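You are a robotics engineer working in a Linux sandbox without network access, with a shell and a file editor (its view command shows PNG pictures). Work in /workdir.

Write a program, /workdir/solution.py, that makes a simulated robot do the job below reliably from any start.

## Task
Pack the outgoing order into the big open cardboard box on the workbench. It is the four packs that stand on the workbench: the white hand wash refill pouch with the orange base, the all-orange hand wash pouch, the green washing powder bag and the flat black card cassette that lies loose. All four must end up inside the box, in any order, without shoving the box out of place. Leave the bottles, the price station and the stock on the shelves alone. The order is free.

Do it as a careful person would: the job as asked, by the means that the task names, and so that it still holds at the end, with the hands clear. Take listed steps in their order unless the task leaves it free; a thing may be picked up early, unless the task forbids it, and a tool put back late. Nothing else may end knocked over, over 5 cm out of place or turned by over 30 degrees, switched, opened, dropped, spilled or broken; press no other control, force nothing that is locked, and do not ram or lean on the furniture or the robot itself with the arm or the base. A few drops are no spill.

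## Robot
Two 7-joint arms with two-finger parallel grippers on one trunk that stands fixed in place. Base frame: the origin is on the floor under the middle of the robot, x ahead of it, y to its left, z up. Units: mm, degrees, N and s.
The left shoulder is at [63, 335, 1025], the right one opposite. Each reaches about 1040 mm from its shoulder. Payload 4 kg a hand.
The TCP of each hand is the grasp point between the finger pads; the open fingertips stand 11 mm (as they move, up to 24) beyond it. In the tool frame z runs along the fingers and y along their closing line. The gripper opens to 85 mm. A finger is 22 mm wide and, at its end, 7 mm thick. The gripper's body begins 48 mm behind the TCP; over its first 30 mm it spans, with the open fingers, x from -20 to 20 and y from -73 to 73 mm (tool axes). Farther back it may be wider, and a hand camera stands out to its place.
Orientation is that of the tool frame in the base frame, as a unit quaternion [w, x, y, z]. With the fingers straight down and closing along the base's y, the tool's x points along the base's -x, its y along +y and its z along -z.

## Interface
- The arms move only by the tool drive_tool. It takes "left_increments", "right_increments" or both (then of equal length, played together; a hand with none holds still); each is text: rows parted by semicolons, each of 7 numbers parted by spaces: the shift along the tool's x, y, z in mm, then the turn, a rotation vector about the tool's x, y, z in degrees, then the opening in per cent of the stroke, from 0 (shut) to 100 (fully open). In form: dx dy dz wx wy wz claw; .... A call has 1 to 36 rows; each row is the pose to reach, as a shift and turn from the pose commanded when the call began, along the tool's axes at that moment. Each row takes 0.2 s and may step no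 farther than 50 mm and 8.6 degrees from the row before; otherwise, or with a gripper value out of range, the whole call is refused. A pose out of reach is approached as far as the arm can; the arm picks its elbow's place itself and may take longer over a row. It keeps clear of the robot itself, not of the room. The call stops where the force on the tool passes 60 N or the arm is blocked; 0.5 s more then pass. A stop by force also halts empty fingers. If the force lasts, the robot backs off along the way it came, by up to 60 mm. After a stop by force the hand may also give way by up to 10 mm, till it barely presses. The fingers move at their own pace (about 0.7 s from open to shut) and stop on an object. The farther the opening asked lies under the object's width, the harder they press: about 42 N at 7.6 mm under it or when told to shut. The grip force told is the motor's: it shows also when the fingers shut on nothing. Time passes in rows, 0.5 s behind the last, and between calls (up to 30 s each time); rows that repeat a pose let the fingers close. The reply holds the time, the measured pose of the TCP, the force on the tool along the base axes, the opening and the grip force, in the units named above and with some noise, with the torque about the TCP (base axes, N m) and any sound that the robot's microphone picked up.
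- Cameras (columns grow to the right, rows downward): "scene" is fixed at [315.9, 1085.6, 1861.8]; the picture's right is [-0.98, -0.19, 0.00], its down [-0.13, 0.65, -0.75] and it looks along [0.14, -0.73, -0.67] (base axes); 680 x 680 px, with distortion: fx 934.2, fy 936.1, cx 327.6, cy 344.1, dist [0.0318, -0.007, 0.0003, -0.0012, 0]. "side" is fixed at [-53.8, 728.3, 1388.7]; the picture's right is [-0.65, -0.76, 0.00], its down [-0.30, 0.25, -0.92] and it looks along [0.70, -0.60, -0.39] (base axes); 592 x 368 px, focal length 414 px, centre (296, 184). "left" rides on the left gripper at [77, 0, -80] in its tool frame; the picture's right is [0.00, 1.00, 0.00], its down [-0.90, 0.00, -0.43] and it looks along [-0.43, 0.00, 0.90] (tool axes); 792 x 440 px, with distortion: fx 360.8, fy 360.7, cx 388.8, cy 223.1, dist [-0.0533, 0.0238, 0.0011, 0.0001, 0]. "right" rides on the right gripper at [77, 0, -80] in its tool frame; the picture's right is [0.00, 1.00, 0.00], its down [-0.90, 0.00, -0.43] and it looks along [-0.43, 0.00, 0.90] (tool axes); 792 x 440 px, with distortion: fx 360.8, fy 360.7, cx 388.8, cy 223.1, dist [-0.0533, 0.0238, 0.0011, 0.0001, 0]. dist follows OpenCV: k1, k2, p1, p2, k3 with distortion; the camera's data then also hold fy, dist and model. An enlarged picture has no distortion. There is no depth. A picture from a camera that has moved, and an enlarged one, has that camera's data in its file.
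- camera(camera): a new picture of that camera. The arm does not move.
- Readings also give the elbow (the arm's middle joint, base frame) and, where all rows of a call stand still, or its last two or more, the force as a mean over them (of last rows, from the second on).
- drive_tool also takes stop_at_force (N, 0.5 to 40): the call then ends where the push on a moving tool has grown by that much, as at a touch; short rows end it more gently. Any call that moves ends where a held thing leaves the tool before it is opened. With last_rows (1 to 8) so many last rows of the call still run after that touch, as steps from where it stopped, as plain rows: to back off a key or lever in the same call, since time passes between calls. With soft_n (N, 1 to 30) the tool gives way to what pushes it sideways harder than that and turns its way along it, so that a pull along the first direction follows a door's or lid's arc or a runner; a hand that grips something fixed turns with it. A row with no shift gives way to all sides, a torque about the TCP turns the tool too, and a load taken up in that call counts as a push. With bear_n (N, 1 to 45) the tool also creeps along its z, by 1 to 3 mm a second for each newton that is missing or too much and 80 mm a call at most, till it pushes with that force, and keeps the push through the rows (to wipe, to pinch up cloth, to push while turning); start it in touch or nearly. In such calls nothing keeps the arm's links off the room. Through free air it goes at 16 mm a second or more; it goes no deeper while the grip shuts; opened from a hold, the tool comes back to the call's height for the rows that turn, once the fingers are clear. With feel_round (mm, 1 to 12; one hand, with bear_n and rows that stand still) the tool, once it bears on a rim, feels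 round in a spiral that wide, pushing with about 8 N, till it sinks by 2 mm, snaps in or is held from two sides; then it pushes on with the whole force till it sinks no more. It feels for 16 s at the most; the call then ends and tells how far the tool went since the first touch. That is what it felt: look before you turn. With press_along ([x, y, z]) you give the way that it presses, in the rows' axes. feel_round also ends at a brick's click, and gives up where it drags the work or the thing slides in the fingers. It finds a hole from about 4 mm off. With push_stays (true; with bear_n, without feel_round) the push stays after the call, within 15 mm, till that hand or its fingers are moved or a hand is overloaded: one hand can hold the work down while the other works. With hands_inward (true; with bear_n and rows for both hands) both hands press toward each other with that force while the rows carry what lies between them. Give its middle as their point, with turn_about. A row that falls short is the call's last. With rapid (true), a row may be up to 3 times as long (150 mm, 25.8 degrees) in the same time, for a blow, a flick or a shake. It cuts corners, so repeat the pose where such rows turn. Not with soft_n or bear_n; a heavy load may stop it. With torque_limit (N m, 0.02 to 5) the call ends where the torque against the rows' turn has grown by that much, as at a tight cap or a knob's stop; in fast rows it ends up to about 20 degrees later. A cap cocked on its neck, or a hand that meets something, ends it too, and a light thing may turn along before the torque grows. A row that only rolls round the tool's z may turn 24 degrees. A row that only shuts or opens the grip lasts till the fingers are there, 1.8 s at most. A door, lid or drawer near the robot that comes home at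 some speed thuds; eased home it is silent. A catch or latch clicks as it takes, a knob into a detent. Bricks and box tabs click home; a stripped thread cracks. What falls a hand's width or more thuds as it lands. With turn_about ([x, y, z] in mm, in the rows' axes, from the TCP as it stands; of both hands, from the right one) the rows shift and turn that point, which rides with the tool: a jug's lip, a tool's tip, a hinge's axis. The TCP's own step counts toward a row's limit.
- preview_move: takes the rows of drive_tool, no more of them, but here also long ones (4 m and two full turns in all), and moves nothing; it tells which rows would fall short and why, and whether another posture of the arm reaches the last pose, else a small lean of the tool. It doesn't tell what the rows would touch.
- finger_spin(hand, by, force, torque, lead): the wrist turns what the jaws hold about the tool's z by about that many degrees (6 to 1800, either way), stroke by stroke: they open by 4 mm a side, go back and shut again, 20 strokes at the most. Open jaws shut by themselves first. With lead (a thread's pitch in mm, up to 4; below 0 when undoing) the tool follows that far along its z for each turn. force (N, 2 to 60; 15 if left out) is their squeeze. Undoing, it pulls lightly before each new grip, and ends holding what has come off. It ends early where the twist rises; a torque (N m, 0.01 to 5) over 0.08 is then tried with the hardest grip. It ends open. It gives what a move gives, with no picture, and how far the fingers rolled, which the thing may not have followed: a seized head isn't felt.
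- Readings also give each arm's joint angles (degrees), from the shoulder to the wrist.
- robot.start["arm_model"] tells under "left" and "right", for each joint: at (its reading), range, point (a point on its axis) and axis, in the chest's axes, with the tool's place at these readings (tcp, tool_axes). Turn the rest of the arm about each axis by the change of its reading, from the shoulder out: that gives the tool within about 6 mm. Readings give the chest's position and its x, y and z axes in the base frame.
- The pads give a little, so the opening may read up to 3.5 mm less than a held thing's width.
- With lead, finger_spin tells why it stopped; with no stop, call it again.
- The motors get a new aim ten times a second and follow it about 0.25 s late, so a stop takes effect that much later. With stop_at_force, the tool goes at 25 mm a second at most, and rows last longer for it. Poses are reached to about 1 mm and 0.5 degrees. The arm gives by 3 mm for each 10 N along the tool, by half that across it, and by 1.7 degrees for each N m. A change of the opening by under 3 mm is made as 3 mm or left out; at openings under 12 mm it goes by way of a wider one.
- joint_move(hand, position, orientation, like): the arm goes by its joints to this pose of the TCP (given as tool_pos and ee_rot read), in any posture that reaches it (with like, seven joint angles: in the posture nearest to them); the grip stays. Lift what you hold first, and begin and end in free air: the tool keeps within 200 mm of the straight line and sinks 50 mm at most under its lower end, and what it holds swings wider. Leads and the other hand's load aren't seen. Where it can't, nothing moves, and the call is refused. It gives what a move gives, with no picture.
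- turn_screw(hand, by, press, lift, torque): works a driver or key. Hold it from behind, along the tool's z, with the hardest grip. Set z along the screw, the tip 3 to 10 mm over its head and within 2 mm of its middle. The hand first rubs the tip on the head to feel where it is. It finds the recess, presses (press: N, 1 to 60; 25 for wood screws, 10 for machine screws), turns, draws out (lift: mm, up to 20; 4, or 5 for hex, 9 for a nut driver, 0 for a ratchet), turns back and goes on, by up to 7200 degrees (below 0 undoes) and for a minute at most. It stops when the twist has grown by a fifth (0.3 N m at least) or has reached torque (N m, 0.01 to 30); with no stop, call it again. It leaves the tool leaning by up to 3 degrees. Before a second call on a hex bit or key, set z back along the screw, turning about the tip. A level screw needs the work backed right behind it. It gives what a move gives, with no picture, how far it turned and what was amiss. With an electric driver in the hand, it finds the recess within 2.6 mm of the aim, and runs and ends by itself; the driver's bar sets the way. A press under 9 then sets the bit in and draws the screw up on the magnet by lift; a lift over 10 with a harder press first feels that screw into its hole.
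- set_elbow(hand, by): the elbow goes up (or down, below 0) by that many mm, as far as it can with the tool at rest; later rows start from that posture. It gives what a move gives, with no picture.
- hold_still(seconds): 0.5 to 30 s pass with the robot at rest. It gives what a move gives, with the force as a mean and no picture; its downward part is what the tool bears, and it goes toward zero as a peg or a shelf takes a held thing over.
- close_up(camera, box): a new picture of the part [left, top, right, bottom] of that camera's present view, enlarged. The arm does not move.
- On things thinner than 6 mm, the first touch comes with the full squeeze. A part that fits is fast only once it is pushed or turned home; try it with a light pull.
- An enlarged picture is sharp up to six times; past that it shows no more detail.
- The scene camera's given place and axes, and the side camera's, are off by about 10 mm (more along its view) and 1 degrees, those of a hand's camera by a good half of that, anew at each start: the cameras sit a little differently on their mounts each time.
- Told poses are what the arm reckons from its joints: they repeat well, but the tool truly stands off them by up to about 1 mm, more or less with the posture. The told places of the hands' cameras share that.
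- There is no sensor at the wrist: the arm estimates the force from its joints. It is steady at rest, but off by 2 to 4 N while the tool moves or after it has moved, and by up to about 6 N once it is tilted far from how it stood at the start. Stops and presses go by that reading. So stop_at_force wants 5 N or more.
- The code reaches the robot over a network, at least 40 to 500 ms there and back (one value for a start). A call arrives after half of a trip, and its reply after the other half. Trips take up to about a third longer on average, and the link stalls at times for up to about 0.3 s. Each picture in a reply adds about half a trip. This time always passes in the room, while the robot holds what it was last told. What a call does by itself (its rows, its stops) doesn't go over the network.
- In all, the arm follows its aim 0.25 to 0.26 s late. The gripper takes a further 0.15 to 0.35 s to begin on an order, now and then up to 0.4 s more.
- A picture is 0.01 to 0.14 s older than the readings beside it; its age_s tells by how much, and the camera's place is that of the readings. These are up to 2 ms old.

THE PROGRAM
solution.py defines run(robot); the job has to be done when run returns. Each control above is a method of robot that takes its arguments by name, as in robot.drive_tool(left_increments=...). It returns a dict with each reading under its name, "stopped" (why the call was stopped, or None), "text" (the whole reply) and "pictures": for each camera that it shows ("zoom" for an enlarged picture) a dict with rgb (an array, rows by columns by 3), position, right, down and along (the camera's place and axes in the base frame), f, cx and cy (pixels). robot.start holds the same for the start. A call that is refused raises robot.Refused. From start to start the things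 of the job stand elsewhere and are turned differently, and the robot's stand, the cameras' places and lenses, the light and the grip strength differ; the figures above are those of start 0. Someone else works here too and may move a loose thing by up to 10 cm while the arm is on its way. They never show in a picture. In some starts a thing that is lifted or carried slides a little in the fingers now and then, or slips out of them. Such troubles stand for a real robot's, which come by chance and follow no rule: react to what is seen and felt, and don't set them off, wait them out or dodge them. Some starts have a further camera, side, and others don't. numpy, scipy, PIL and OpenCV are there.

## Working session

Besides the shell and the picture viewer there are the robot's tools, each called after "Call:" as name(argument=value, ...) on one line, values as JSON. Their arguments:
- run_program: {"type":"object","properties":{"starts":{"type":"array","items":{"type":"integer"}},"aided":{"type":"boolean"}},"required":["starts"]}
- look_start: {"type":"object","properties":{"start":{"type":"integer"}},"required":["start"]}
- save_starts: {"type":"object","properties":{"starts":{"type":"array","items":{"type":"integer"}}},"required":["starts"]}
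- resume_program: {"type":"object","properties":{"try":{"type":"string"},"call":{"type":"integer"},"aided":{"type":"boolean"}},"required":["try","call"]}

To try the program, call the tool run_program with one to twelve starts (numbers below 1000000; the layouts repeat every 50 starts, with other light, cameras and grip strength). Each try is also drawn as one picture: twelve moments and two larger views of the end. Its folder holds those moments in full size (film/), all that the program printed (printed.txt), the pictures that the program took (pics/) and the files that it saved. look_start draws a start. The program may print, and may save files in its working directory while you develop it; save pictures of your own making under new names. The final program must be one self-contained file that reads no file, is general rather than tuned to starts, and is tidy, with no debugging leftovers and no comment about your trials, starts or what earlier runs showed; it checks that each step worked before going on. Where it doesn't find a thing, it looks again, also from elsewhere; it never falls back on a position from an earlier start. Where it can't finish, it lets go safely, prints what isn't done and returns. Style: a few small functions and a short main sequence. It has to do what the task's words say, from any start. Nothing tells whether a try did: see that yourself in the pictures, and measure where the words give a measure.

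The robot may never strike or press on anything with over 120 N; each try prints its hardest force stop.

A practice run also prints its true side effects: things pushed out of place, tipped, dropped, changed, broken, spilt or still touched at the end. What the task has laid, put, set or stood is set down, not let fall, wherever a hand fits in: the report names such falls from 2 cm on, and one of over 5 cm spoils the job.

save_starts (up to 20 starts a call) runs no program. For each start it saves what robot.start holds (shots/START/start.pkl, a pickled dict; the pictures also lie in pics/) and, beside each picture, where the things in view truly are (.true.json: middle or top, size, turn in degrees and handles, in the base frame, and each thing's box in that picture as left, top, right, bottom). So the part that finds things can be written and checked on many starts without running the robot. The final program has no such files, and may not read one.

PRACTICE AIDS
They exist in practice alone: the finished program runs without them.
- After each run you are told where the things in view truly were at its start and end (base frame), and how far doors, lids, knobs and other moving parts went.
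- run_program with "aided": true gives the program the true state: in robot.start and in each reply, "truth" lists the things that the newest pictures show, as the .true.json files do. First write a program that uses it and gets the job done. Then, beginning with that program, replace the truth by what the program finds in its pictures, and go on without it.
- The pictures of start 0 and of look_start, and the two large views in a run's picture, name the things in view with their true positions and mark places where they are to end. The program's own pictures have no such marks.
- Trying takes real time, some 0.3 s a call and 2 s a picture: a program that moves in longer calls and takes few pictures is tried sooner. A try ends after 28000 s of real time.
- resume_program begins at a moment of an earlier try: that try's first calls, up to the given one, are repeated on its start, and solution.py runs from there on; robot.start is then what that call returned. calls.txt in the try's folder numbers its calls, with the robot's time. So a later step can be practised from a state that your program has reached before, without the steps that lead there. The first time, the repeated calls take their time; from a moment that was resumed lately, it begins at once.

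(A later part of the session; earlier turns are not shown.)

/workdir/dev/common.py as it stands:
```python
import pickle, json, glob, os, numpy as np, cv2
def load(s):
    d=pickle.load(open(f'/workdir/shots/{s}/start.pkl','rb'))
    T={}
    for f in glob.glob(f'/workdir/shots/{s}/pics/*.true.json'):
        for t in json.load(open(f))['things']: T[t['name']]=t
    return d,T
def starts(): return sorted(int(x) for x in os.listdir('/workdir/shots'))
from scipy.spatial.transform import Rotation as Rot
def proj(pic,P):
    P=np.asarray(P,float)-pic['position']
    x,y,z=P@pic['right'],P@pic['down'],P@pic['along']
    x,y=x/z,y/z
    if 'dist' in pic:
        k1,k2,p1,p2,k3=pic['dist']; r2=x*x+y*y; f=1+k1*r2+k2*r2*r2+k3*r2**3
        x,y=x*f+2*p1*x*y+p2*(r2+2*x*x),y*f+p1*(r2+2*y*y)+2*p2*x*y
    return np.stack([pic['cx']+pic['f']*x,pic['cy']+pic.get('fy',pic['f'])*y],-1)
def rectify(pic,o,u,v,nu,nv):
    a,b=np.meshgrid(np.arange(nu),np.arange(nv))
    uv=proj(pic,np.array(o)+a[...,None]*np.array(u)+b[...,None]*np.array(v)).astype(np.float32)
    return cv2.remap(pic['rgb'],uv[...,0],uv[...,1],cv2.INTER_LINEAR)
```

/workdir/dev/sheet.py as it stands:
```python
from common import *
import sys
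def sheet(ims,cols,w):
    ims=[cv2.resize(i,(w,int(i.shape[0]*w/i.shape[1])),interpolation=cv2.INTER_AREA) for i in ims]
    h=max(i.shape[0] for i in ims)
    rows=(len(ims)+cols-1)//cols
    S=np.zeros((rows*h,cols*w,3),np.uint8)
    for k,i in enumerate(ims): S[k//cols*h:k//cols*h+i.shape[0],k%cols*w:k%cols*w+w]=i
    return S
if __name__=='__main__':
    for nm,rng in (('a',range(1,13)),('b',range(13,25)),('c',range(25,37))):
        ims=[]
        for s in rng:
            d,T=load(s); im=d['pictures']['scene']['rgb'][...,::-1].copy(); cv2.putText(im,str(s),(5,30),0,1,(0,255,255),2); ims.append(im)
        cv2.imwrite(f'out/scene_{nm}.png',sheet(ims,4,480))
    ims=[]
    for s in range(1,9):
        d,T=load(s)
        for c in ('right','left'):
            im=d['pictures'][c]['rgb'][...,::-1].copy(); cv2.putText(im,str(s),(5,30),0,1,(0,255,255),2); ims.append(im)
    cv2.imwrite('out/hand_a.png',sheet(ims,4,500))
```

Call:
run_program(starts=[1,2,3,4,5,7,8,10,12,13,14,15], aided=true)

```text
start 1: the program ran to its end; ended at 47 s after 21 calls; force stops 0; side effects: none; picture: runs/007_start1/film.png
truly, at the start (base frame, mm): card cassette middle [690.0, 471.0, 775.0], turned -26.0 degrees; open cardboard box middle [589.0, -45.0, 880.0], turned 9.0 degrees; sandal hand wash pouch middle [534.0, -511.0, 872.0], turned -104.0 degrees; washing powder bag middle [600.0, 228.0, 870.0], turned -170.0 degrees; hand wash refill pouch middle [780.0, -440.0, 872.0], turned -4.0 degrees
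truly, at the end (base frame, mm): card cassette middle [611.0, 418.0, 775.0], turned -33.0 degrees; open cardboard box middle [589.0, -45.0, 880.0], turned 9.0 degrees; sandal hand wash pouch middle [534.0, -511.0, 872.0], turned -104.0 degrees; washing powder bag middle [600.0, 228.0, 870.0], turned -170.0 degrees; hand wash refill pouch middle [780.0, -440.0, 872.0], turned -4.0 degrees; price station power key middle [752.0, -610.0, 886.0], slid to -0.0 (shut 0.0, open 2.0); price station lid middle [820.0, -670.0, 897.0], turned to -0.0 degrees (shut 0.0, open 92.0); price station middle [793.0, -669.0, 852.0], turned -90.0 degrees; price station print key middle [752.0, -730.0, 886.0], slid to -0.0 (shut 0.0, open 2.0); cleaning cloth middle [989.0, -394.0, 761.0], its own corners [[864.0, -263.0, 761.0], [855.0, -501.0, 763.0], [1098.0, -514.0, 761.0], [1107.0, -277.0, 762.0]], 100% lying open; toilet cleaner price card middle [1145.0, -494.0, 1188.0], turned -90.0 degrees
truly, parts that move: price station power key slides from 0 (shut) to 2 (open) mm: -0 at the start, -0 to -0 on the way, -0 at the end; price station print key slides from 0 (shut) to 2 (open) mm: -0 at the start, -0 to -0 on the way, -0 at the end; price station lid turns from 0 (shut) to 92 (open) degrees: -0 at the start, -0 to -0 on the way, -0 at the end

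start 2: the program ran to its end; ended at 52 s after 21 calls; force stops 0; side effects: none; picture: runs/007_start2/film.png
truly, at the start (base frame, mm): card cassette middle [599.0, 353.0, 775.0], turned -78.0 degrees; open cardboard box middle [764.0, 55.0, 880.0], turned 12.0 degrees; sandal hand wash pouch middle [770.0, -408.0, 872.0], turned -76.0 degrees; washing powder bag middle [802.0, 382.0, 870.0], turned -2.0 degrees; hand wash refill pouch middle [591.0, -489.0, 872.0], turned -149.0 degrees
truly, at the end (base frame, mm): card cassette middle [599.0, 353.0, 775.0], turned -78.0 degrees; open cardboard box middle [764.0, 55.0, 880.0], turned 12.0 degrees; sandal hand wash pouch middle [770.0, -408.0, 872.0], turned -76.0 degrees; washing powder bag middle [802.0, 382.0, 870.0], turned -2.0 degrees; hand wash refill pouch middle [591.0, -489.0, 872.0], turned -149.0 degrees; price station power key middle [802.0, -560.0, 886.0], slid to -0.0 (shut 0.0, open 2.0); price station print key middle [802.0, -680.0, 886.0], slid to -0.0 (shut 0.0, open 2.0); price station lid middle [870.0, -620.0, 897.0], turned to -0.0 degrees (shut 0.0, open 92.0); price station middle [843.0, -619.0, 852.0], turned -90.0 degrees; right workbench drawer middle [682.0, -535.0, 638.0], slid to 0.0 (shut 0.0, open 475.0)
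truly, parts that move: left workbench drawer slides from 0 (shut) to 475 (open) mm: 0 at the start, 0 to 0 on the way, 0 at the end; price station power key slides from 0 (shut) to 2 (open) mm: -0 at the start, -0 to -0 on the way, -0 at the end; price station lid turns from 0 (shut) to 92 (open) degrees: -0 at the start, -0 to -0 on the way, -0 at the end; price station print key slides from 0 (shut) to 2 (open) mm: -0 at the start, -0 to -0 on the way, -0 at the end; right workbench drawer slides from 0 (shut) to 475 (open) mm: 0 at the start, 0 to 0 on the way, 0 at the end

start 3: the program ran to its end; ended at 47 s after 21 calls; force stops 0; side effects: none; picture: runs/007_start3/film.png
truly, at the start (base frame, mm): card cassette middle [435.0, 428.0, 775.0], turned 97.0 degrees; open cardboard box middle [506.0, 86.0, 880.0], turned 80.0 degrees; sandal hand wash pouch middle [418.0, -382.0, 872.0], turned -173.0 degrees; washing powder bag middle [626.0, 483.0, 870.0], turned 80.0 degrees; hand wash refill pouch middle [724.0, -340.0, 872.0], turned 143.0 degrees
truly, at the end (base frame, mm): card cassette middle [435.0, 428.0, 775.0], turned 97.0 degrees; open cardboard box middle [506.0, 86.0, 880.0], turned 80.0 degrees; sandal hand wash pouch middle [418.0, -382.0, 872.0], turned -173.0 degrees; washing powder bag middle [626.0, 483.0, 870.0], turned 80.0 degrees; hand wash refill pouch middle [724.0, -340.0, 872.0], turned 143.0 degrees; price station power key middle [702.0, -560.0, 886.0], slid to -0.0 (shut 0.0, open 2.0); price station lid middle [770.0, -620.0, 897.0], turned to -0.0 degrees (shut 0.0, open 92.0); price station middle [743.0, -619.0, 852.0], turned -90.0 degrees; cleaning cloth middle [939.0, -344.0, 761.0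], its own corners [[814.0, -213.0, 761.0], [805.0, -451.0, 763.0], [1048.0, -464.0, 761.0], [1057.0, -227.0, 762.0]], 100% lying open; price station print key middle [702.0, -680.0, 886.0], slid to -0.0 (shut 0.0, open 2.0); bathroom cleaner price card middle [1096.0, -381.0, 801.0], turned -90.0 degrees
truly, parts that move: price station power key slides from 0 (shut) to 2 (open) mm: -0 at the start, -0 to -0 on the way, -0 at the end; price station print key slides from 0 (shut) to 2 (open) mm: -0 at the start, -0 to -0 on the way, -0 at the end; price station lid turns from 0 (shut) to 92 (open) degrees: -0 at the start, -0 to -0 on the way, -0 at the end

start 4: the program ran to its end; ended at 56 s after 21 calls; force stops 0; side effects: none; picture: runs/007_start4/film.png
truly, at the start (base frame, mm): card cassette middle [522.0, 434.0, 775.0], turned 174.0 degrees; open cardboard box middle [580.0, 140.0, 880.0], turned 179.0 degrees; sandal hand wash pouch middle [449.0, -298.0, 872.0], turned -117.0 degrees; washing powder bag middle [721.0, 436.0, 870.0], turned 180.0 degrees; hand wash refill pouch middle [522.0, -492.0, 872.0], turned -79.0 degrees
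truly, at the end (base frame, mm): card cassette middle [522.0, 434.0, 775.0], turned 174.0 degrees; open cardboard box middle [580.0, 140.0, 880.0], turned 179.0 degrees; sandal hand wash pouch middle [449.0, -298.0, 872.0], turned -117.0 degrees; washing powder bag middle [721.0, 436.0, 870.0], turned 180.0 degrees; hand wash refill pouch middle [522.0, -492.0, 872.0], turned -79.0 degrees; price station power key middle [702.0, -560.0, 886.0], slid to -0.0 (shut 0.0, open 2.0); price station lid middle [770.0, -620.0, 897.0], turned to -0.0 degrees (shut 0.0, open 92.0); price station middle [743.0, -619.0, 852.0], turned -90.0 degrees; right workbench drawer middle [582.0, -535.0, 638.0], slid to 0.0 (shut 0.0, open 475.0)
truly, parts that move: left workbench drawer slides from 0 (shut) to 475 (open) mm: 0 at the start, 0 to 0 on the way, 0 at the end; price station power key slides from 0 (shut) to 2 (open) mm: -0 at the start, -0 to -0 on the way, -0 at the end; price station lid turns from 0 (shut) to 92 (open) degrees: -0 at the start, -0 to -0 on the way, -0 at the end; right workbench drawer slides from 0 (shut) to 475 (open) mm: 0 at the start, 0 to 0 on the way, 0 at the end

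start 5: the program ran to its end; ended at 46 s after 21 calls; force stops 0; side effects: none; picture: runs/007_start5/film.png
truly, at the start (base frame, mm): card cassette middle [446.0, 403.0, 775.0], turned 53.0 degrees; open cardboard box middle [810.0, 41.0, 880.0], turned 145.0 degrees; sandal hand wash pouch middle [481.0, -309.0, 872.0], turned 143.0 degrees; washing powder bag middle [620.0, 498.0, 870.0], turned 95.0 degrees; hand wash refill pouch middle [751.0, -395.0, 872.0], turned 75.0 degrees
truly, at the end (base frame, mm): card cassette middle [446.0, 403.0, 775.0], turned 53.0 degrees; open cardboard box middle [810.0, 41.0, 880.0], turned 145.0 degrees; sandal hand wash pouch middle [481.0, -309.0, 872.0], turned 143.0 degrees; washing powder bag middle [620.0, 498.0, 870.0], turned 95.0 degrees; hand wash refill pouch middle [751.0, -395.0, 872.0], turned 75.0 degrees; price station power key middle [702.0, -560.0, 886.0], slid to -0.0 (shut 0.0, open 2.0); price station lid middle [770.0, -620.0, 897.0], turned to -0.0 degrees (shut 0.0, open 92.0); price station middle [743.0, -619.0, 852.0], turned -90.0 degrees; price station print key middle [702.0, -680.0, 886.0], slid to -0.0 (shut 0.0, open 2.0); cleaning cloth middle [939.0, -344.0, 761.0], its own corners [[814.0, -213.0, 761.0], [805.0, -451.0, 763.0], [1048.0, -464.0, 761.0], [1057.0, -227.0, 762.0]], 100% lying open; toilet cleaner price card middle [1095.0, -444.0, 1188.0], turned -90.0 degrees; bottle cap middle [1156.0, -516.0, 1073.0], turned -86.0 degrees; bathroom cleaner price card middle [1096.0, -381.0, 801.0], turned -90.0 degrees; bottle cap middle [1168.0, -284.0, 1073.0], turned -94.0 degrees; bathroom cleaner bottle middle [1156.0, -516.0, 952.0], turned -86.0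 degrees
truly, parts that move: price station power key slides from 0 (shut) to 2 (open) mm: -0 at the start, -0 to -0 on the way, -0 at the end; price station lid turns from 0 (shut) to 92 (open) degrees: -0 at the start, -0 to -0 on the way, -0 at the end; price station print key slides from 0 (shut) to 2 (open) mm: -0 at the start, -0 to -0 on the way, -0 at the end

start 7: the program ran to its end; ended at 46 s after 21 calls; force stops 0; side effects: none; picture: runs/007_start7/film.png
truly, at the start (base frame, mm): card cassette middle [458.0, 424.0, 775.0], turned -32.0 degrees; open cardboard box middle [692.0, 102.0, 880.0], turned 35.0 degrees; sandal hand wash pouch middle [434.0, -295.0, 872.0], turned 19.0 degrees; washing powder bag middle [742.0, 537.0, 870.0], turned 176.0 degrees; hand wash refill pouch middle [727.0, -307.0, 872.0], turned 87.0 degrees
truly, at the end (base frame, mm): card cassette middle [458.0, 424.0, 775.0], turned -32.0 degrees; open cardboard box middle [692.0, 102.0, 880.0], turned 35.0 degrees; sandal hand wash pouch middle [434.0, -295.0, 872.0], turned 19.0 degrees; washing powder bag middle [742.0, 537.0, 870.0], turned 176.0 degrees; hand wash refill pouch middle [727.0, -307.0, 872.0], turned 87.0 degrees; price station power key middle [702.0, -510.0, 886.0], slid to -0.0 (shut 0.0, open 2.0); price station lid middle [770.0, -570.0, 897.0], turned to -0.0 degrees (shut 0.0, open 92.0); price station middle [743.0, -569.0, 852.0], turned -90.0 degrees; cleaning cloth middle [939.0, -294.0, 761.0], its own corners [[814.0, -163.0, 761.0], [805.0, -401.0, 763.0], [1048.0, -414.0, 761.0], [1057.0, -177.0, 762.0]], 100% lying open; toilet cleaner price card middle [1095.0, -394.0, 1188.0], turned -90.0 degrees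; bathroom cleaner price card middle [1096.0, -331.0, 801.0], turned -90.0 degrees; bottle cap middle [1168.0, -234.0, 1073.0], turned -94.0 degrees
truly, parts that move: price station power key slides from 0 (shut) to 2 (open) mm: -0 at the start, -0 to -0 on the way, -0 at the end; price station print key slides from 0 (shut) to 2 (open) mm: -0 at the start, -0 to -0 on the way, -0 at the end; price station lid turns from 0 (shut) to 92 (open) degrees: -0 at the start, -0 to -0 on the way, -0 at the end

start 8: the program ran to its end; ended at 52 s after 21 calls; force stops 0; side effects: none; picture: runs/007_start8/film.png
truly, at the start (base frame, mm): card cassette middle [442.0, 297.0, 775.0], turned 110.0 degrees; open cardboard box middle [869.0, 80.0, 880.0], turned -97.0 degrees; sandal hand wash pouch middle [482.0, -403.0, 872.0], turned 117.0 degrees; washing powder bag middle [646.0, 460.0, 870.0], turned -68.0 degrees; hand wash refill pouch middle [577.0, -217.0, 872.0], turned 58.0 degrees
truly, at the end (base frame, mm): card cassette middle [442.0, 297.0, 775.0], turned 110.0 degrees; open cardboard box middle [869.0, 80.0, 880.0], turned -97.0 degrees; sandal hand wash pouch middle [482.0, -403.0, 872.0], turned 117.0 degrees; washing powder bag middle [646.0, 460.0, 870.0], turned -68.0 degrees; hand wash refill pouch middle [577.0, -217.0, 872.0], turned 58.0 degrees; price station power key middle [702.0, -560.0, 886.0], slid to -0.0 (shut 0.0, open 2.0); middle workbench drawer middle [582.0, -130.0, 638.0], slid to 0.0 (shut 0.0, open 475.0)
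truly, parts that move: left workbench drawer slides from 0 (shut) to 475 (open) mm: 0 at the start, 0 to 0 on the way, 0 at the end; price station power key slides from 0 (shut) to 2 (open) mm: -0 at the start, -0 to -0 on the way, -0 at the end; price station print key slides from 0 (shut) to 2 (open) mm: -0 at the start, -0 to -0 on the way, -0 at the end; price station lid turns from 0 (shut) to 92 (open) degrees: -0 at the start, -0 to -0 on the way, -0 at the end; right workbench drawer slides from 0 (shut) to 475 (open) mm: 0 at the start, 0 to 0 on the way, 0 at the end; middle workbench drawer slides from 0 (shut) to 475 (open) mm: 0 at the start, 0 to 0 on the way, 0 at the end

start 10: the program ran to its end; ended at 48 s after 21 calls; force stops 0; side effects: none; picture: runs/007_start10/film.png
truly, at the start (base frame, mm): card cassette middle [548.0, 404.0, 775.0], turned 56.0 degrees; open cardboard box middle [637.0, -49.0, 880.0], turned 47.0 degrees; sandal hand wash pouch middle [519.0, -548.0, 872.0], turned 54.0 degrees; washing powder bag middle [849.0, 420.0, 870.0], turned -89.0 degrees; hand wash refill pouch middle [820.0, -414.0, 872.0], turned 104.0 degrees
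truly, at the end (base frame, mm): card cassette middle [548.0, 404.0, 775.0], turned 56.0 degrees; open cardboard box middle [637.0, -49.0, 880.0], turned 47.0 degrees; sandal hand wash pouch middle [519.0, -548.0, 872.0], turned 54.0 degrees; washing powder bag middle [849.0, 420.0, 870.0], turned -89.0 degrees; hand wash refill pouch middle [820.0, -414.0, 872.0], turned 104.0 degrees; price station power key middle [802.0, -610.0, 886.0], slid to -0.0 (shut 0.0, open 2.0); price station lid middle [870.0, -670.0, 897.0], turned to -0.0 degrees (shut 0.0, open 92.0); price station middle [843.0, -669.0, 852.0], turned -90.0 degrees; cleaning cloth middle [1039.0, -394.0, 761.0], its own corners [[914.0, -263.0, 761.0], [905.0, -500.0, 763.0], [1148.0, -514.0, 761.0], [1157.0, -277.0, 762.0]], 100% lying open; toilet cleaner price card middle [1195.0, -493.0, 1188.0], turned -90.0 degrees; bathroom cleaner price card middle [1197.0, -430.0, 801.0], turned -90.0 degrees
truly, parts that move: left workbench drawer slides from 0 (shut) to 475 (open) mm: 0 at the start, 0 to 0 on the way, 0 at the end; price station power key slides from 0 (shut) to 2 (open) mm: -0 at the start, -0 to -0 on the way, -0 at the end; price station print key slides from 0 (shut) to 2 (open) mm: -0 at the start, -0 to -0 on the way, -0 at the end; price station lid turns from 0 (shut) to 92 (open) degrees: -0 at the start, -0 to -0 on the way, -0 at the end; right workbench drawer slides from 0 (shut) to 475 (open) mm: 0 at the start, 0 to 0 on the way, 0 at the end

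start 12: the program ran to its end; ended at 61 s after 21 calls; force stops 0; side effects: none; picture: runs/007_start12/film.png
truly, at the start (base frame, mm): card cassette middle [518.0, 485.0, 775.0], turned -58.0 degrees; open cardboard box middle [616.0, 9.0, 880.0], turned -90.0 degrees; sandal hand wash pouch middle [539.0, -466.0, 872.0], turned 65.0 degrees; washing powder bag middle [672.0, 420.0, 870.0], turned -93.0 degrees; hand wash refill pouch middle [762.0, -338.0, 872.0], turned -85.0 degrees
truly, at the end (base frame, mm): card cassette middle [518.0, 485.0, 775.0], turned -58.0 degrees; open cardboard box middle [616.0, 9.0, 880.0], turned -90.0 degrees; sandal hand wash pouch middle [539.0, -466.0, 872.0], turned 65.0 degrees; washing powder bag middle [672.0, 420.0, 870.0], turned -93.0 degrees; hand wash refill pouch middle [762.0, -338.0, 872.0], turned -85.0 degrees; price station power key middle [752.0, -510.0, 886.0], slid to -0.0 (shut 0.0, open 2.0); price station lid middle [820.0, -570.0, 897.0], turned to -0.0 degrees (shut 0.0, open 92.0); price station middle [793.0, -569.0, 852.0], turned -90.0 degrees; cleaning cloth middle [989.0, -294.0, 761.0], its own corners [[864.0, -163.0, 761.0], [855.0, -401.0, 763.0], [1098.0, -414.0, 761.0], [1107.0, -177.0, 762.0]], 100% lying open; toilet cleaner price card middle [1145.0, -394.0, 1188.0], turned -90.0 degrees; right workbench drawer middle [632.0, -485.0, 638.0], slid to 0.0 (shut 0.0, open 475.0)
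truly, parts that move: left workbench drawer slides from 0 (shut) to 475 (open) mm: 0 at the start, 0 to 0 on the way, 0 at the end; price station power key slides from 0 (shut) to 2 (open) mm: -0 at the start, -0 to -0 on the way, -0 at the end; price station print key slides from 0 (shut) to 2 (open) mm: -0 at the start, -0 to -0 on the way, -0 at the end; price station lid turns from 0 (shut) to 92 (open) degrees: -0 at the start, -0 to -0 on the way, -0 at the end; right workbench drawer slides from 0 (shut) to 475 (open) mm: 0 at the start, 0 to 0 on the way, 0 at the end

start 13: the program ran to its end; ended at 45 s after 21 calls; force stops 0; side effects: none; picture: runs/007_start13/film.png
truly, at the start (base frame, mm): card cassette middle [485.0, 456.0, 775.0], turned 177.0 degrees; open cardboard box middle [587.0, 94.0, 880.0], turned 22.0 degrees; sandal hand wash pouch middle [629.0, -208.0, 872.0], turned -173.0 degrees; washing powder bag middle [668.0, 438.0, 870.0], turned -124.0 degrees; hand wash refill pouch middle [509.0, -402.0, 872.0], turned 119.0 degrees
truly, at the end (base frame, mm): card cassette middle [485.0, 456.0, 775.0], turned 177.0 degrees; open cardboard box middle [587.0, 94.0, 880.0], turned 22.0 degrees; sandal hand wash pouch middle [629.0, -208.0, 872.0], turned -173.0 degrees; washing powder bag middle [668.0, 438.0, 870.0], turned -124.0 degrees; hand wash refill pouch middle [509.0, -402.0, 872.0], turned 119.0 degrees; price station power key middle [752.0, -560.0, 886.0], slid to -0.0 (shut 0.0, open 2.0); price station print key middle [752.0, -680.0, 886.0], slid to -0.0 (shut 0.0, open 2.0); price station lid middle [820.0, -620.0, 897.0], turned to -0.0 degrees (shut 0.0, open 92.0); right workbench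 drawer middle [632.0, -535.0, 638.0], slid to 0.0 (shut 0.0, open 475.0); price station middle [793.0, -619.0, 852.0], turned -90.0 degrees
truly, parts that move: left workbench drawer slides from 0 (shut) to 475 (open) mm: 0 at the start, 0 to 0 on the way, 0 at the end; price station power key slides from 0 (shut) to 2 (open) mm: -0 at the start, -0 to -0 on the way, -0 at the end; middle workbench drawer slides from 0 (shut) to 475 (open) mm: 0 at the start, 0 to 0 on the way, 0 at the end; price station print key slides from 0 (shut) to 2 (open) mm: -0 at the start, -0 to -0 on the way, -0 at the end; price station lid turns from 0 (shut) to 92 (open) degrees: -0 at the start, -0 to -0 on the way, -0 at the end; right workbench drawer slides from 0 (shut) to 475 (open) mm: 0 at the start, 0 to 0 on the way, 0 at the end

start 14: the program ran to its end; ended at 54 s after 21 calls; force stops 0; side effects: none; picture: runs/007_start14/film.png
truly, at the start (base frame, mm): card cassette middle [412.0, 218.0, 775.0], turned 90.0 degrees; open cardboard box middle [724.0, 135.0, 880.0], turned -85.0 degrees; sandal hand wash pouch middle [445.0, -346.0, 872.0], turned 44.0 degrees; washing powder bag middle [818.0, 470.0, 870.0], turned -93.0 degrees; hand wash refill pouch middle [619.0, -245.0, 872.0], turned 24.0 degrees
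truly, at the end (base frame, mm): card cassette middle [412.0, 218.0, 775.0], turned 90.0 degrees; open cardboard box middle [724.0, 135.0, 880.0], turned -85.0 degrees; sandal hand wash pouch middle [445.0, -346.0, 872.0], turned 44.0 degrees; washing powder bag middle [818.0, 470.0, 870.0], turned -93.0 degrees; hand wash refill pouch middle [619.0, -245.0, 872.0], turned 24.0 degrees; price station power key middle [702.0, -510.0, 886.0], slid to -0.0 (shut 0.0, open 2.0); price station lid middle [770.0, -570.0, 897.0], turned to -0.0 degrees (shut 0.0, open 92.0); price station middle [743.0, -569.0, 852.0], turned -90.0 degrees; price station print key middle [702.0, -630.0, 886.0], slid to -0.0 (shut 0.0, open 2.0); cleaning cloth middle [939.0, -294.0, 761.0], its own corners [[814.0, -163.0, 761.0], [805.0, -401.0, 763.0], [1048.0, -414.0, 761.0], [1057.0, -177.0, 762.0]], 100% lying open; middle workbench drawer middle [582.0, -80.0, 638.0], slid to 0.0 (shut 0.0, open 475.0)
truly, parts that move: left workbench drawer slides from 0 (shut) to 475 (open) mm: 0 at the start, 0 to 0 on the way, 0 at the end; middle workbench drawer slides from 0 (shut) to 475 (open) mm: 0 at the start, 0 to 0 on the way, 0 at the end; price station power key slides from 0 (shut) to 2 (open) mm: -0 at the start, -0 to -0 on the way, -0 at the end; price station print key slides from 0 (shut) to 2 (open) mm: -0 at the start, -0 to -0 on the way, -0 at the end; price station lid turns from 0 (shut) to 92 (open) degrees: -0 at the start, -0 to -0 on the way, -0 at the end; right workbench drawer slides from 0 (shut) to 475 (open) mm: 0 at the start, 0 to 0 on the way, 0 at the end

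start 15: the program ran to its end; ended at 50 s after 21 calls; force stops 0; side effects: none; picture: runs/007_start15/film.png
truly, at the start (base frame, mm): card cassette middle [495.0, 476.0, 775.0], turned -98.0 degrees; open cardboard box middle [888.0, 71.0, 880.0], turned -87.0 degrees; sandal hand wash pouch middle [519.0, -214.0, 872.0], turned -121.0 degrees; washing powder bag middle [814.0, 363.0, 870.0], turned -157.0 degrees; hand wash refill pouch middle [728.0, -349.0, 872.0], turned 94.0 degrees
truly, at the end (base frame, mm): card cassette middle [495.0, 476.0, 775.0], turned -98.0 degrees; open cardboard box middle [888.0, 71.0, 880.0], turned -87.0 degrees; sandal hand wash pouch middle [519.0, -214.0, 872.0], turned -121.0 degrees; washing powder bag middle [814.0, 363.0, 870.0], turned -157.0 degrees; hand wash refill pouch middle [728.0, -349.0, 872.0], turned 94.0 degrees; price station power key middle [802.0, -510.0, 886.0], slid to -0.0 (shut 0.0, open 2.0); price station lid middle [870.0, -570.0, 897.0], turned to -0.0 degrees (shut 0.0, open 92.0); price station print key middle [802.0, -630.0, 886.0], slid to -0.0 (shut 0.0, open 2.0); price station middle [843.0, -569.0, 852.0], turned -90.0 degrees; cleaning cloth middle [1039.0, -294.0, 761.0], its own corners [[914.0, -163.0, 761.0], [905.0, -401.0, 763.0], [1148.0, -414.0, 761.0], [1157.0, -177.0, 762.0]], 100% lying open
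truly, parts that move: left workbench drawer slides from 0 (shut) to 475 (open) mm: 0 at the start, 0 to 0 on the way, 0 at the end; price station power key slides from 0 (shut) to 2 (open) mm: -0 at the start, -0 to -0 on the way, -0 at the end; price station lid turns from 0 (shut) to 92 (open) degrees: -0 at the start, -0 to -0 on the way, -0 at the end; price station print key slides from 0 (shut) to 2 (open) mm: -0 at the start, -0 to -0 on the way, -0 at the end; right workbench drawer slides from 0 (shut) to 475 (open) mm: 0 at the start, 0 to 0 on the way, 0 at the end
```

```bash
cd /workdir/dev; cat >> common.py <<'E'
NAMES={'cassette':'card cassette','white':'hand wash refill pouch','orange':'sandal hand wash pouch','green':'washing powder bag','box':'open cardboard box'}
np.set_printoptions(precision=1, suppress=True, linewidth=170)
def rec(f):
    d=pickle.load(open(f,'rb')); d['pic']['rgb']=cv2.imdecode(d['pic']['rgb'],1); return d
def tp(d,n):
    t=d['truth'][NAMES[n]]; return np.array([*t['centre'][:2],t.get('yaw',np.nan)],float)
def dirs(): return sorted(os.path.dirname(f) for f in glob.glob('/workdir/runs/*/sv_right_3.pkl'))
E
python3 - <<'E'
from common import *
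from sheet import sheet
ims=[]
for D in ('007_start1','007_start14','007_start7'):
    for n in ('sv_left_1','sv_left_2','sv_left_3','sv_right_1','sv_right_2','sv_right_3','near_cassette','near_green','near_orange','near_white'):
        f=f'../runs/{D}/{n}.pkl'
        ims.append(rec(f)['pic']['rgb'][...,::-1] if os.path.exists(f) else np.zeros((440,792,3),np.uint8))
cv2.imwrite('out/m1.png',sheet(ims,5,400))
E
```

```text
(no output)
```

View /workdir/dev/out/m1.png

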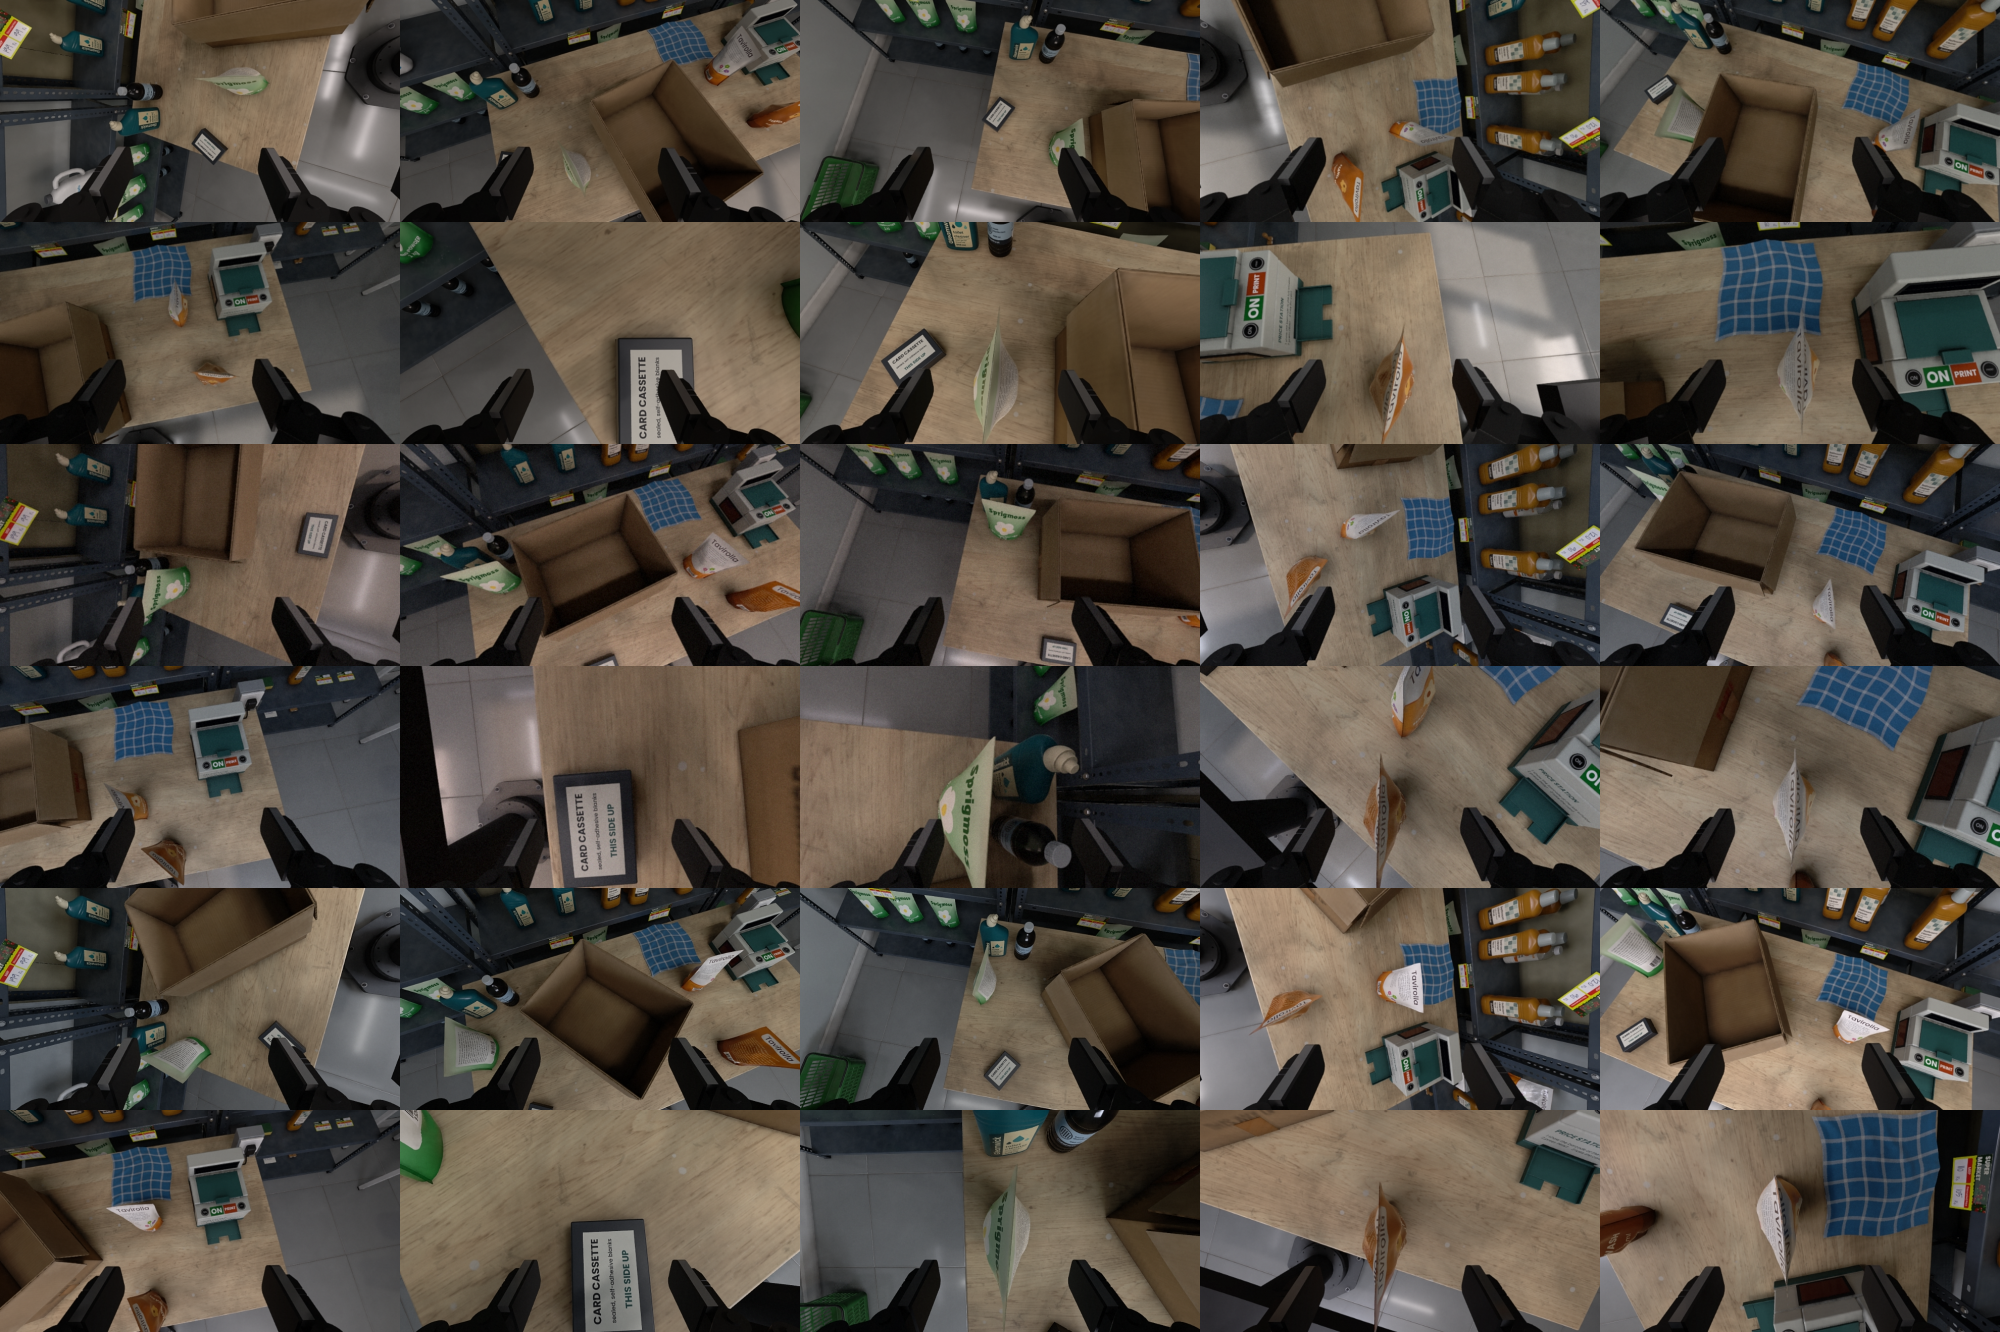

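```bash
cd /workdir/dev; ls -la; cat common.py; cat p_geom.py
```

```text
total 64
drwxr-xr-x 3 agent agent 4096 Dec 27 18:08 .
drwxr-xr-x 7 agent agent 4096 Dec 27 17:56 ..
-rw-r--r-- 1 agent agent 1545 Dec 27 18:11 common.py
-rw-r--r-- 1 agent agent 1467 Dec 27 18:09 devhooks.py
-rw-r--r-- 1 agent agent 1897 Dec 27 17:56 e1.py
-rw-r--r-- 1 agent agent 1106 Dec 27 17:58 e2.py
-rw-r--r-- 1 agent agent 1877 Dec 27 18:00 e3.py
-rw-r--r-- 1 agent agent 1933 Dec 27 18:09 e4.py
-rw-r--r-- 1 agent agent 2848 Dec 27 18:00 lib0.py
-rw-r--r-- 1 agent agent  310 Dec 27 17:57 mont.py
drwxr-xr-x 2 agent agent 4096 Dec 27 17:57 out
-rw-r--r-- 1 agent agent 3578 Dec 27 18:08 p_arm.py
-rw-r--r-- 1 agent agent 5282 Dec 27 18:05 p_geom.py
-rw-r--r-- 1 agent agent  967 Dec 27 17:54 sheet.py
-rw-r--r-- 1 agent agent 2448 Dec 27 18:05 t_plan.py
import pickle, json, glob, os, numpy as np, cv2
def load(s):
    d=pickle.load(open(f'/workdir/shots/{s}/start.pkl','rb'))
    T={}
    for f in glob.glob(f'/workdir/shots/{s}/pics/*.true.json'):
        for t in json.load(open(f))['things']: T[t['name']]=t
    return d,T
def starts(): return sorted(int(x) for x in os.listdir('/workdir/shots'))
from scipy.spatial.transform import Rotation as Rot
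def proj(pic,P):
    P=np.asarray(P,float)-pic['position']
    x,y,z=P@pic['right'],P@pic['down'],P@pic['along']
    x,y=x/z,y/z
    if 'dist' in pic:
        k1,k2,p1,p2,k3=pic['dist']; r2=x*x+y*y; f=1+k1*r2+k2*r2*r2+k3*r2**3
        x,y=x*f+2*p1*x*y+p2*(r2+2*x*x),y*f+p1*(r2+2*y*y)+2*p2*x*y
    return np.stack([pic['cx']+pic['f']*x,pic['cy']+pic.get('fy',pic['f'])*y],-1)
def rectify(pic,o,u,v,nu,nv):
    a,b=np.meshgrid(np.arange(nu),np.arange(nv))
    uv=proj(pic,np.array(o)+a[...,None]*np.array(u)+b[...,None]*np.array(v)).astype(np.float32)
    return cv2.remap(pic['rgb'],uv[...,0],uv[...,1],cv2.INTER_LINEAR)
NAMES={'cassette':'card cassette','white':'hand wash refill pouch','orange':'sandal hand wash pouch','green':'washing powder bag','box':'open cardboard box'}
np.set_printoptions(precision=1, suppress=True, linewidth=170)
def rec(f):
    d=pickle.load(open(f,'rb')); d['pic']['rgb']=cv2.imdecode(d['pic']['rgb'],1); return d
def tp(d,n):
    t=d['truth'][NAMES[n]]; return np.array([*t['centre'][:2],t.get('yaw',np.nan)],float)
def dirs(): return sorted(os.path.dirname(f) for f in glob.glob('/workdir/runs/*/sv_right_3.pkl'))
from dataclasses import dataclass, replace

import cv2
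import numpy as np
from scipy.spatial.transform import Rotation

BENCH, FLOOR, RIM = 760.0, 765.0, 1000.0
SIDE = {"left": 1, "right": -1}
UPPER_ARM, FOREARM, WRIST = 420.8, 314.4, 309.5
FLIP = Rotation.from_euler("x", 180, degrees=True)
UP = np.array([0, 0, 1.0, 0, 0, 0])


@dataclass
class Thing:
    name: str
    size: tuple
    hand: str = ""
    pose: np.ndarray = None
    packed: bool = False

    @property
    def soft(self):
        return self.size[2] > 100


def wrap(angle, period=360):
    return (angle + period / 2) % period - period / 2


def turned(points, angle):
    c, s = np.cos(np.radians(angle)), np.sin(np.radians(angle))
    x, y = points[..., 0], points[..., 1]
    return c * x - s * y, s * x + c * y


def dot(a, b):
    return np.einsum("...i,...i", a, b)


def unit(v):
    return v / np.sqrt(dot(v, v) + 1e-9)[..., None]


def attitude(poses):
    return Rotation.from_euler("ZXY", poses[..., [3, 5, 4]] * [1, 1, -1], degrees=True) * FLIP


def shoulder(hand):
    return np.array([63, 334.5 * SIDE[hand], 1025])


def bearing(hand, xy):
    d = xy[..., :2] - shoulder(hand)[:2]
    return np.degrees(np.arctan2(d[..., 1], d[..., 0]))


def hand_spheres(gap):
    tip = 24 - 13 * (gap / 85) ** 3
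    finger = [(7, gap / 2 + 4, tip - 4, 5), (-7, gap / 2 + 4, tip - 4, 5), (0, gap / 2 + 3, tip - 24, 11),
              (0, gap / 2 + 14, tip - 52, 17), (0, 29 + .32 * gap, tip - 71, 18), (0, 44 + .14 * gap, tip - 90, 20),
              (58, 27, -158, 28)]
    body = [(0, 0, -70, 22), (0, 0, -130, 45), (0, 0, -185, 40), (0, 0, -235, 40), (0, 0, -295, 48),
            (-43, 0, -102, 24), (81, 0, -102, 26)]
    return np.array(finger + [(x, -y, z, r) for x, y, z, r in finger] + body)


def pack_spheres(pack, depth):
    w, t, h = pack.size
    if not pack.soft:
        return np.array([(x * (w / 2 - 12), y * (t / 2 - 12), depth - h / 2, 16) for x in (-1, 0, 1) for y in (-1, 1)])
    return np.array([(x * (w / 2 - 48), 0, depth - h + z, t / 2) for x in (-1, 1) for z in (32, 80)]
                    + [(x * (w / 2 - 20), 0, depth - h + 10, 12) for x in (-1, 1)]
                    + [(x * (w / 2 - 10), 0, depth - z, 12) for x in (-1, 1) for z in (10, 65, 130)])


def solids(thing, pose=None):
    x, y, yaw = thing.pose if pose is None else pose
    w, t, h = thing.size
    if thing.name == "box":
        return [(x, y, yaw, w / 2 + 8, t / 2 + 8, RIM, 8), (x, y, yaw, w / 2 + 21, t / 2 + 21, RIM - 70, 21)]
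    if thing.soft:
        return [(x, y, yaw, w / 2 - 15, t / 2, BENCH + .62 * h, 999), (x, y, yaw, w / 2, 12, FLOOR + h, 999)]
    return [(x, y, yaw, w / 2, t / 2, FLOOR + h, 999)]


def clearance(centres, radii, blocks):
    least = np.full(centres.shape[:-1], 999.0)
    for x, y, yaw, half_x, half_y, top, wall in blocks:
        u, v = turned(centres - [x, y, 0], -yaw)
        u, v, above = abs(u) - half_x, abs(v) - half_y, centres[..., 2] - top
        beside = np.where((u > 0) & (v > 0), np.hypot(u, v), np.maximum(u, v))
        beside = np.maximum(beside, -beside - wall)
        least = np.minimum(least, np.where((beside > 0) & (above > 0), np.hypot(beside, above), np.maximum(beside, above)))
    return (least - radii).min(-1)


def arm_shape(hand, poses):
    axes = attitude(poses).as_matrix()
    x, z = axes[..., 0], axes[..., 2]
    reach = poses[:, :3] - WRIST * z - shoulder(hand)
    span = np.sqrt(dot(reach, reach))
    out = unit(reach)
    across = unit(np.cross([0, 0, 1], out))
    along = np.minimum((UPPER_ARM ** 2 - FOREARM ** 2 + span ** 2) / (2 * span), UPPER_ARM)
    elbow = out * along[:, None] + np.cross(out, across) * np.sqrt(UPPER_ARM ** 2 - along ** 2)[:, None]
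    fore = unit(reach - elbow)
    bend = np.degrees(np.arccos(np.clip(dot(fore, z), -1, 1)))
    twist = np.degrees(np.arctan2(dot(z, across), dot(z, np.cross(across, fore))))
    roll = np.degrees(np.arctan2(dot(np.cross(fore, x), z), dot(fore, x)))
    spare = np.min([727 - span, span - 300, 2 * (115 - bend), 2 * (bend - 8), 125 - abs(twist), 160 - abs(roll)], 0)
    forearm = shoulder(hand) + reach[:, None] - fore[:, None] * np.array([70, 150])[:, None]
    return axes, forearm, spare


def hand_body(hand, poses, gap):
    axes, forearm, spare = arm_shape(hand, poses)
    spheres = hand_spheres(gap)
    centres = poses[:, None, :3] + spheres[:, :3] @ axes.transpose(0, 2, 1)
    return np.concatenate([centres, forearm], 1), np.append(spheres[:, 3], [45, 45]), spare


def sway(poses):
    """Where a pouch hangs, from the tool point: its top bends round the fingertips as the hand leans."""
    return np.stack(turned(poses[..., [5, 5]] * [0, .45], poses[..., 3]), -1)


def depth(pack, tilt):
    return np.minimum(30, 50 * np.cos(np.radians(tilt)) - 20 * np.sin(np.radians(tilt)) - 4) if pack.soft else 6 + 0 * tilt


def pack_body(pack, poses):
    spheres = pack_spheres(pack, 0)
    x, y = turned(spheres[None], poses[:, 3:4])
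    at = poses[:, :2] + sway(poses) * pack.soft
    z = (poses[:, 2] + depth(pack, poses[:, 4]))[:, None] + spheres[:, 2]
    return np.stack([at[:, :1] + x, at[:, 1:] + y, z], -1), spheres[:, 3]


def short(value, wish, need):
    return (np.maximum(wish - value, 0) / (wish - need)) ** 2 + 10 * np.maximum(need - value, 0)
```

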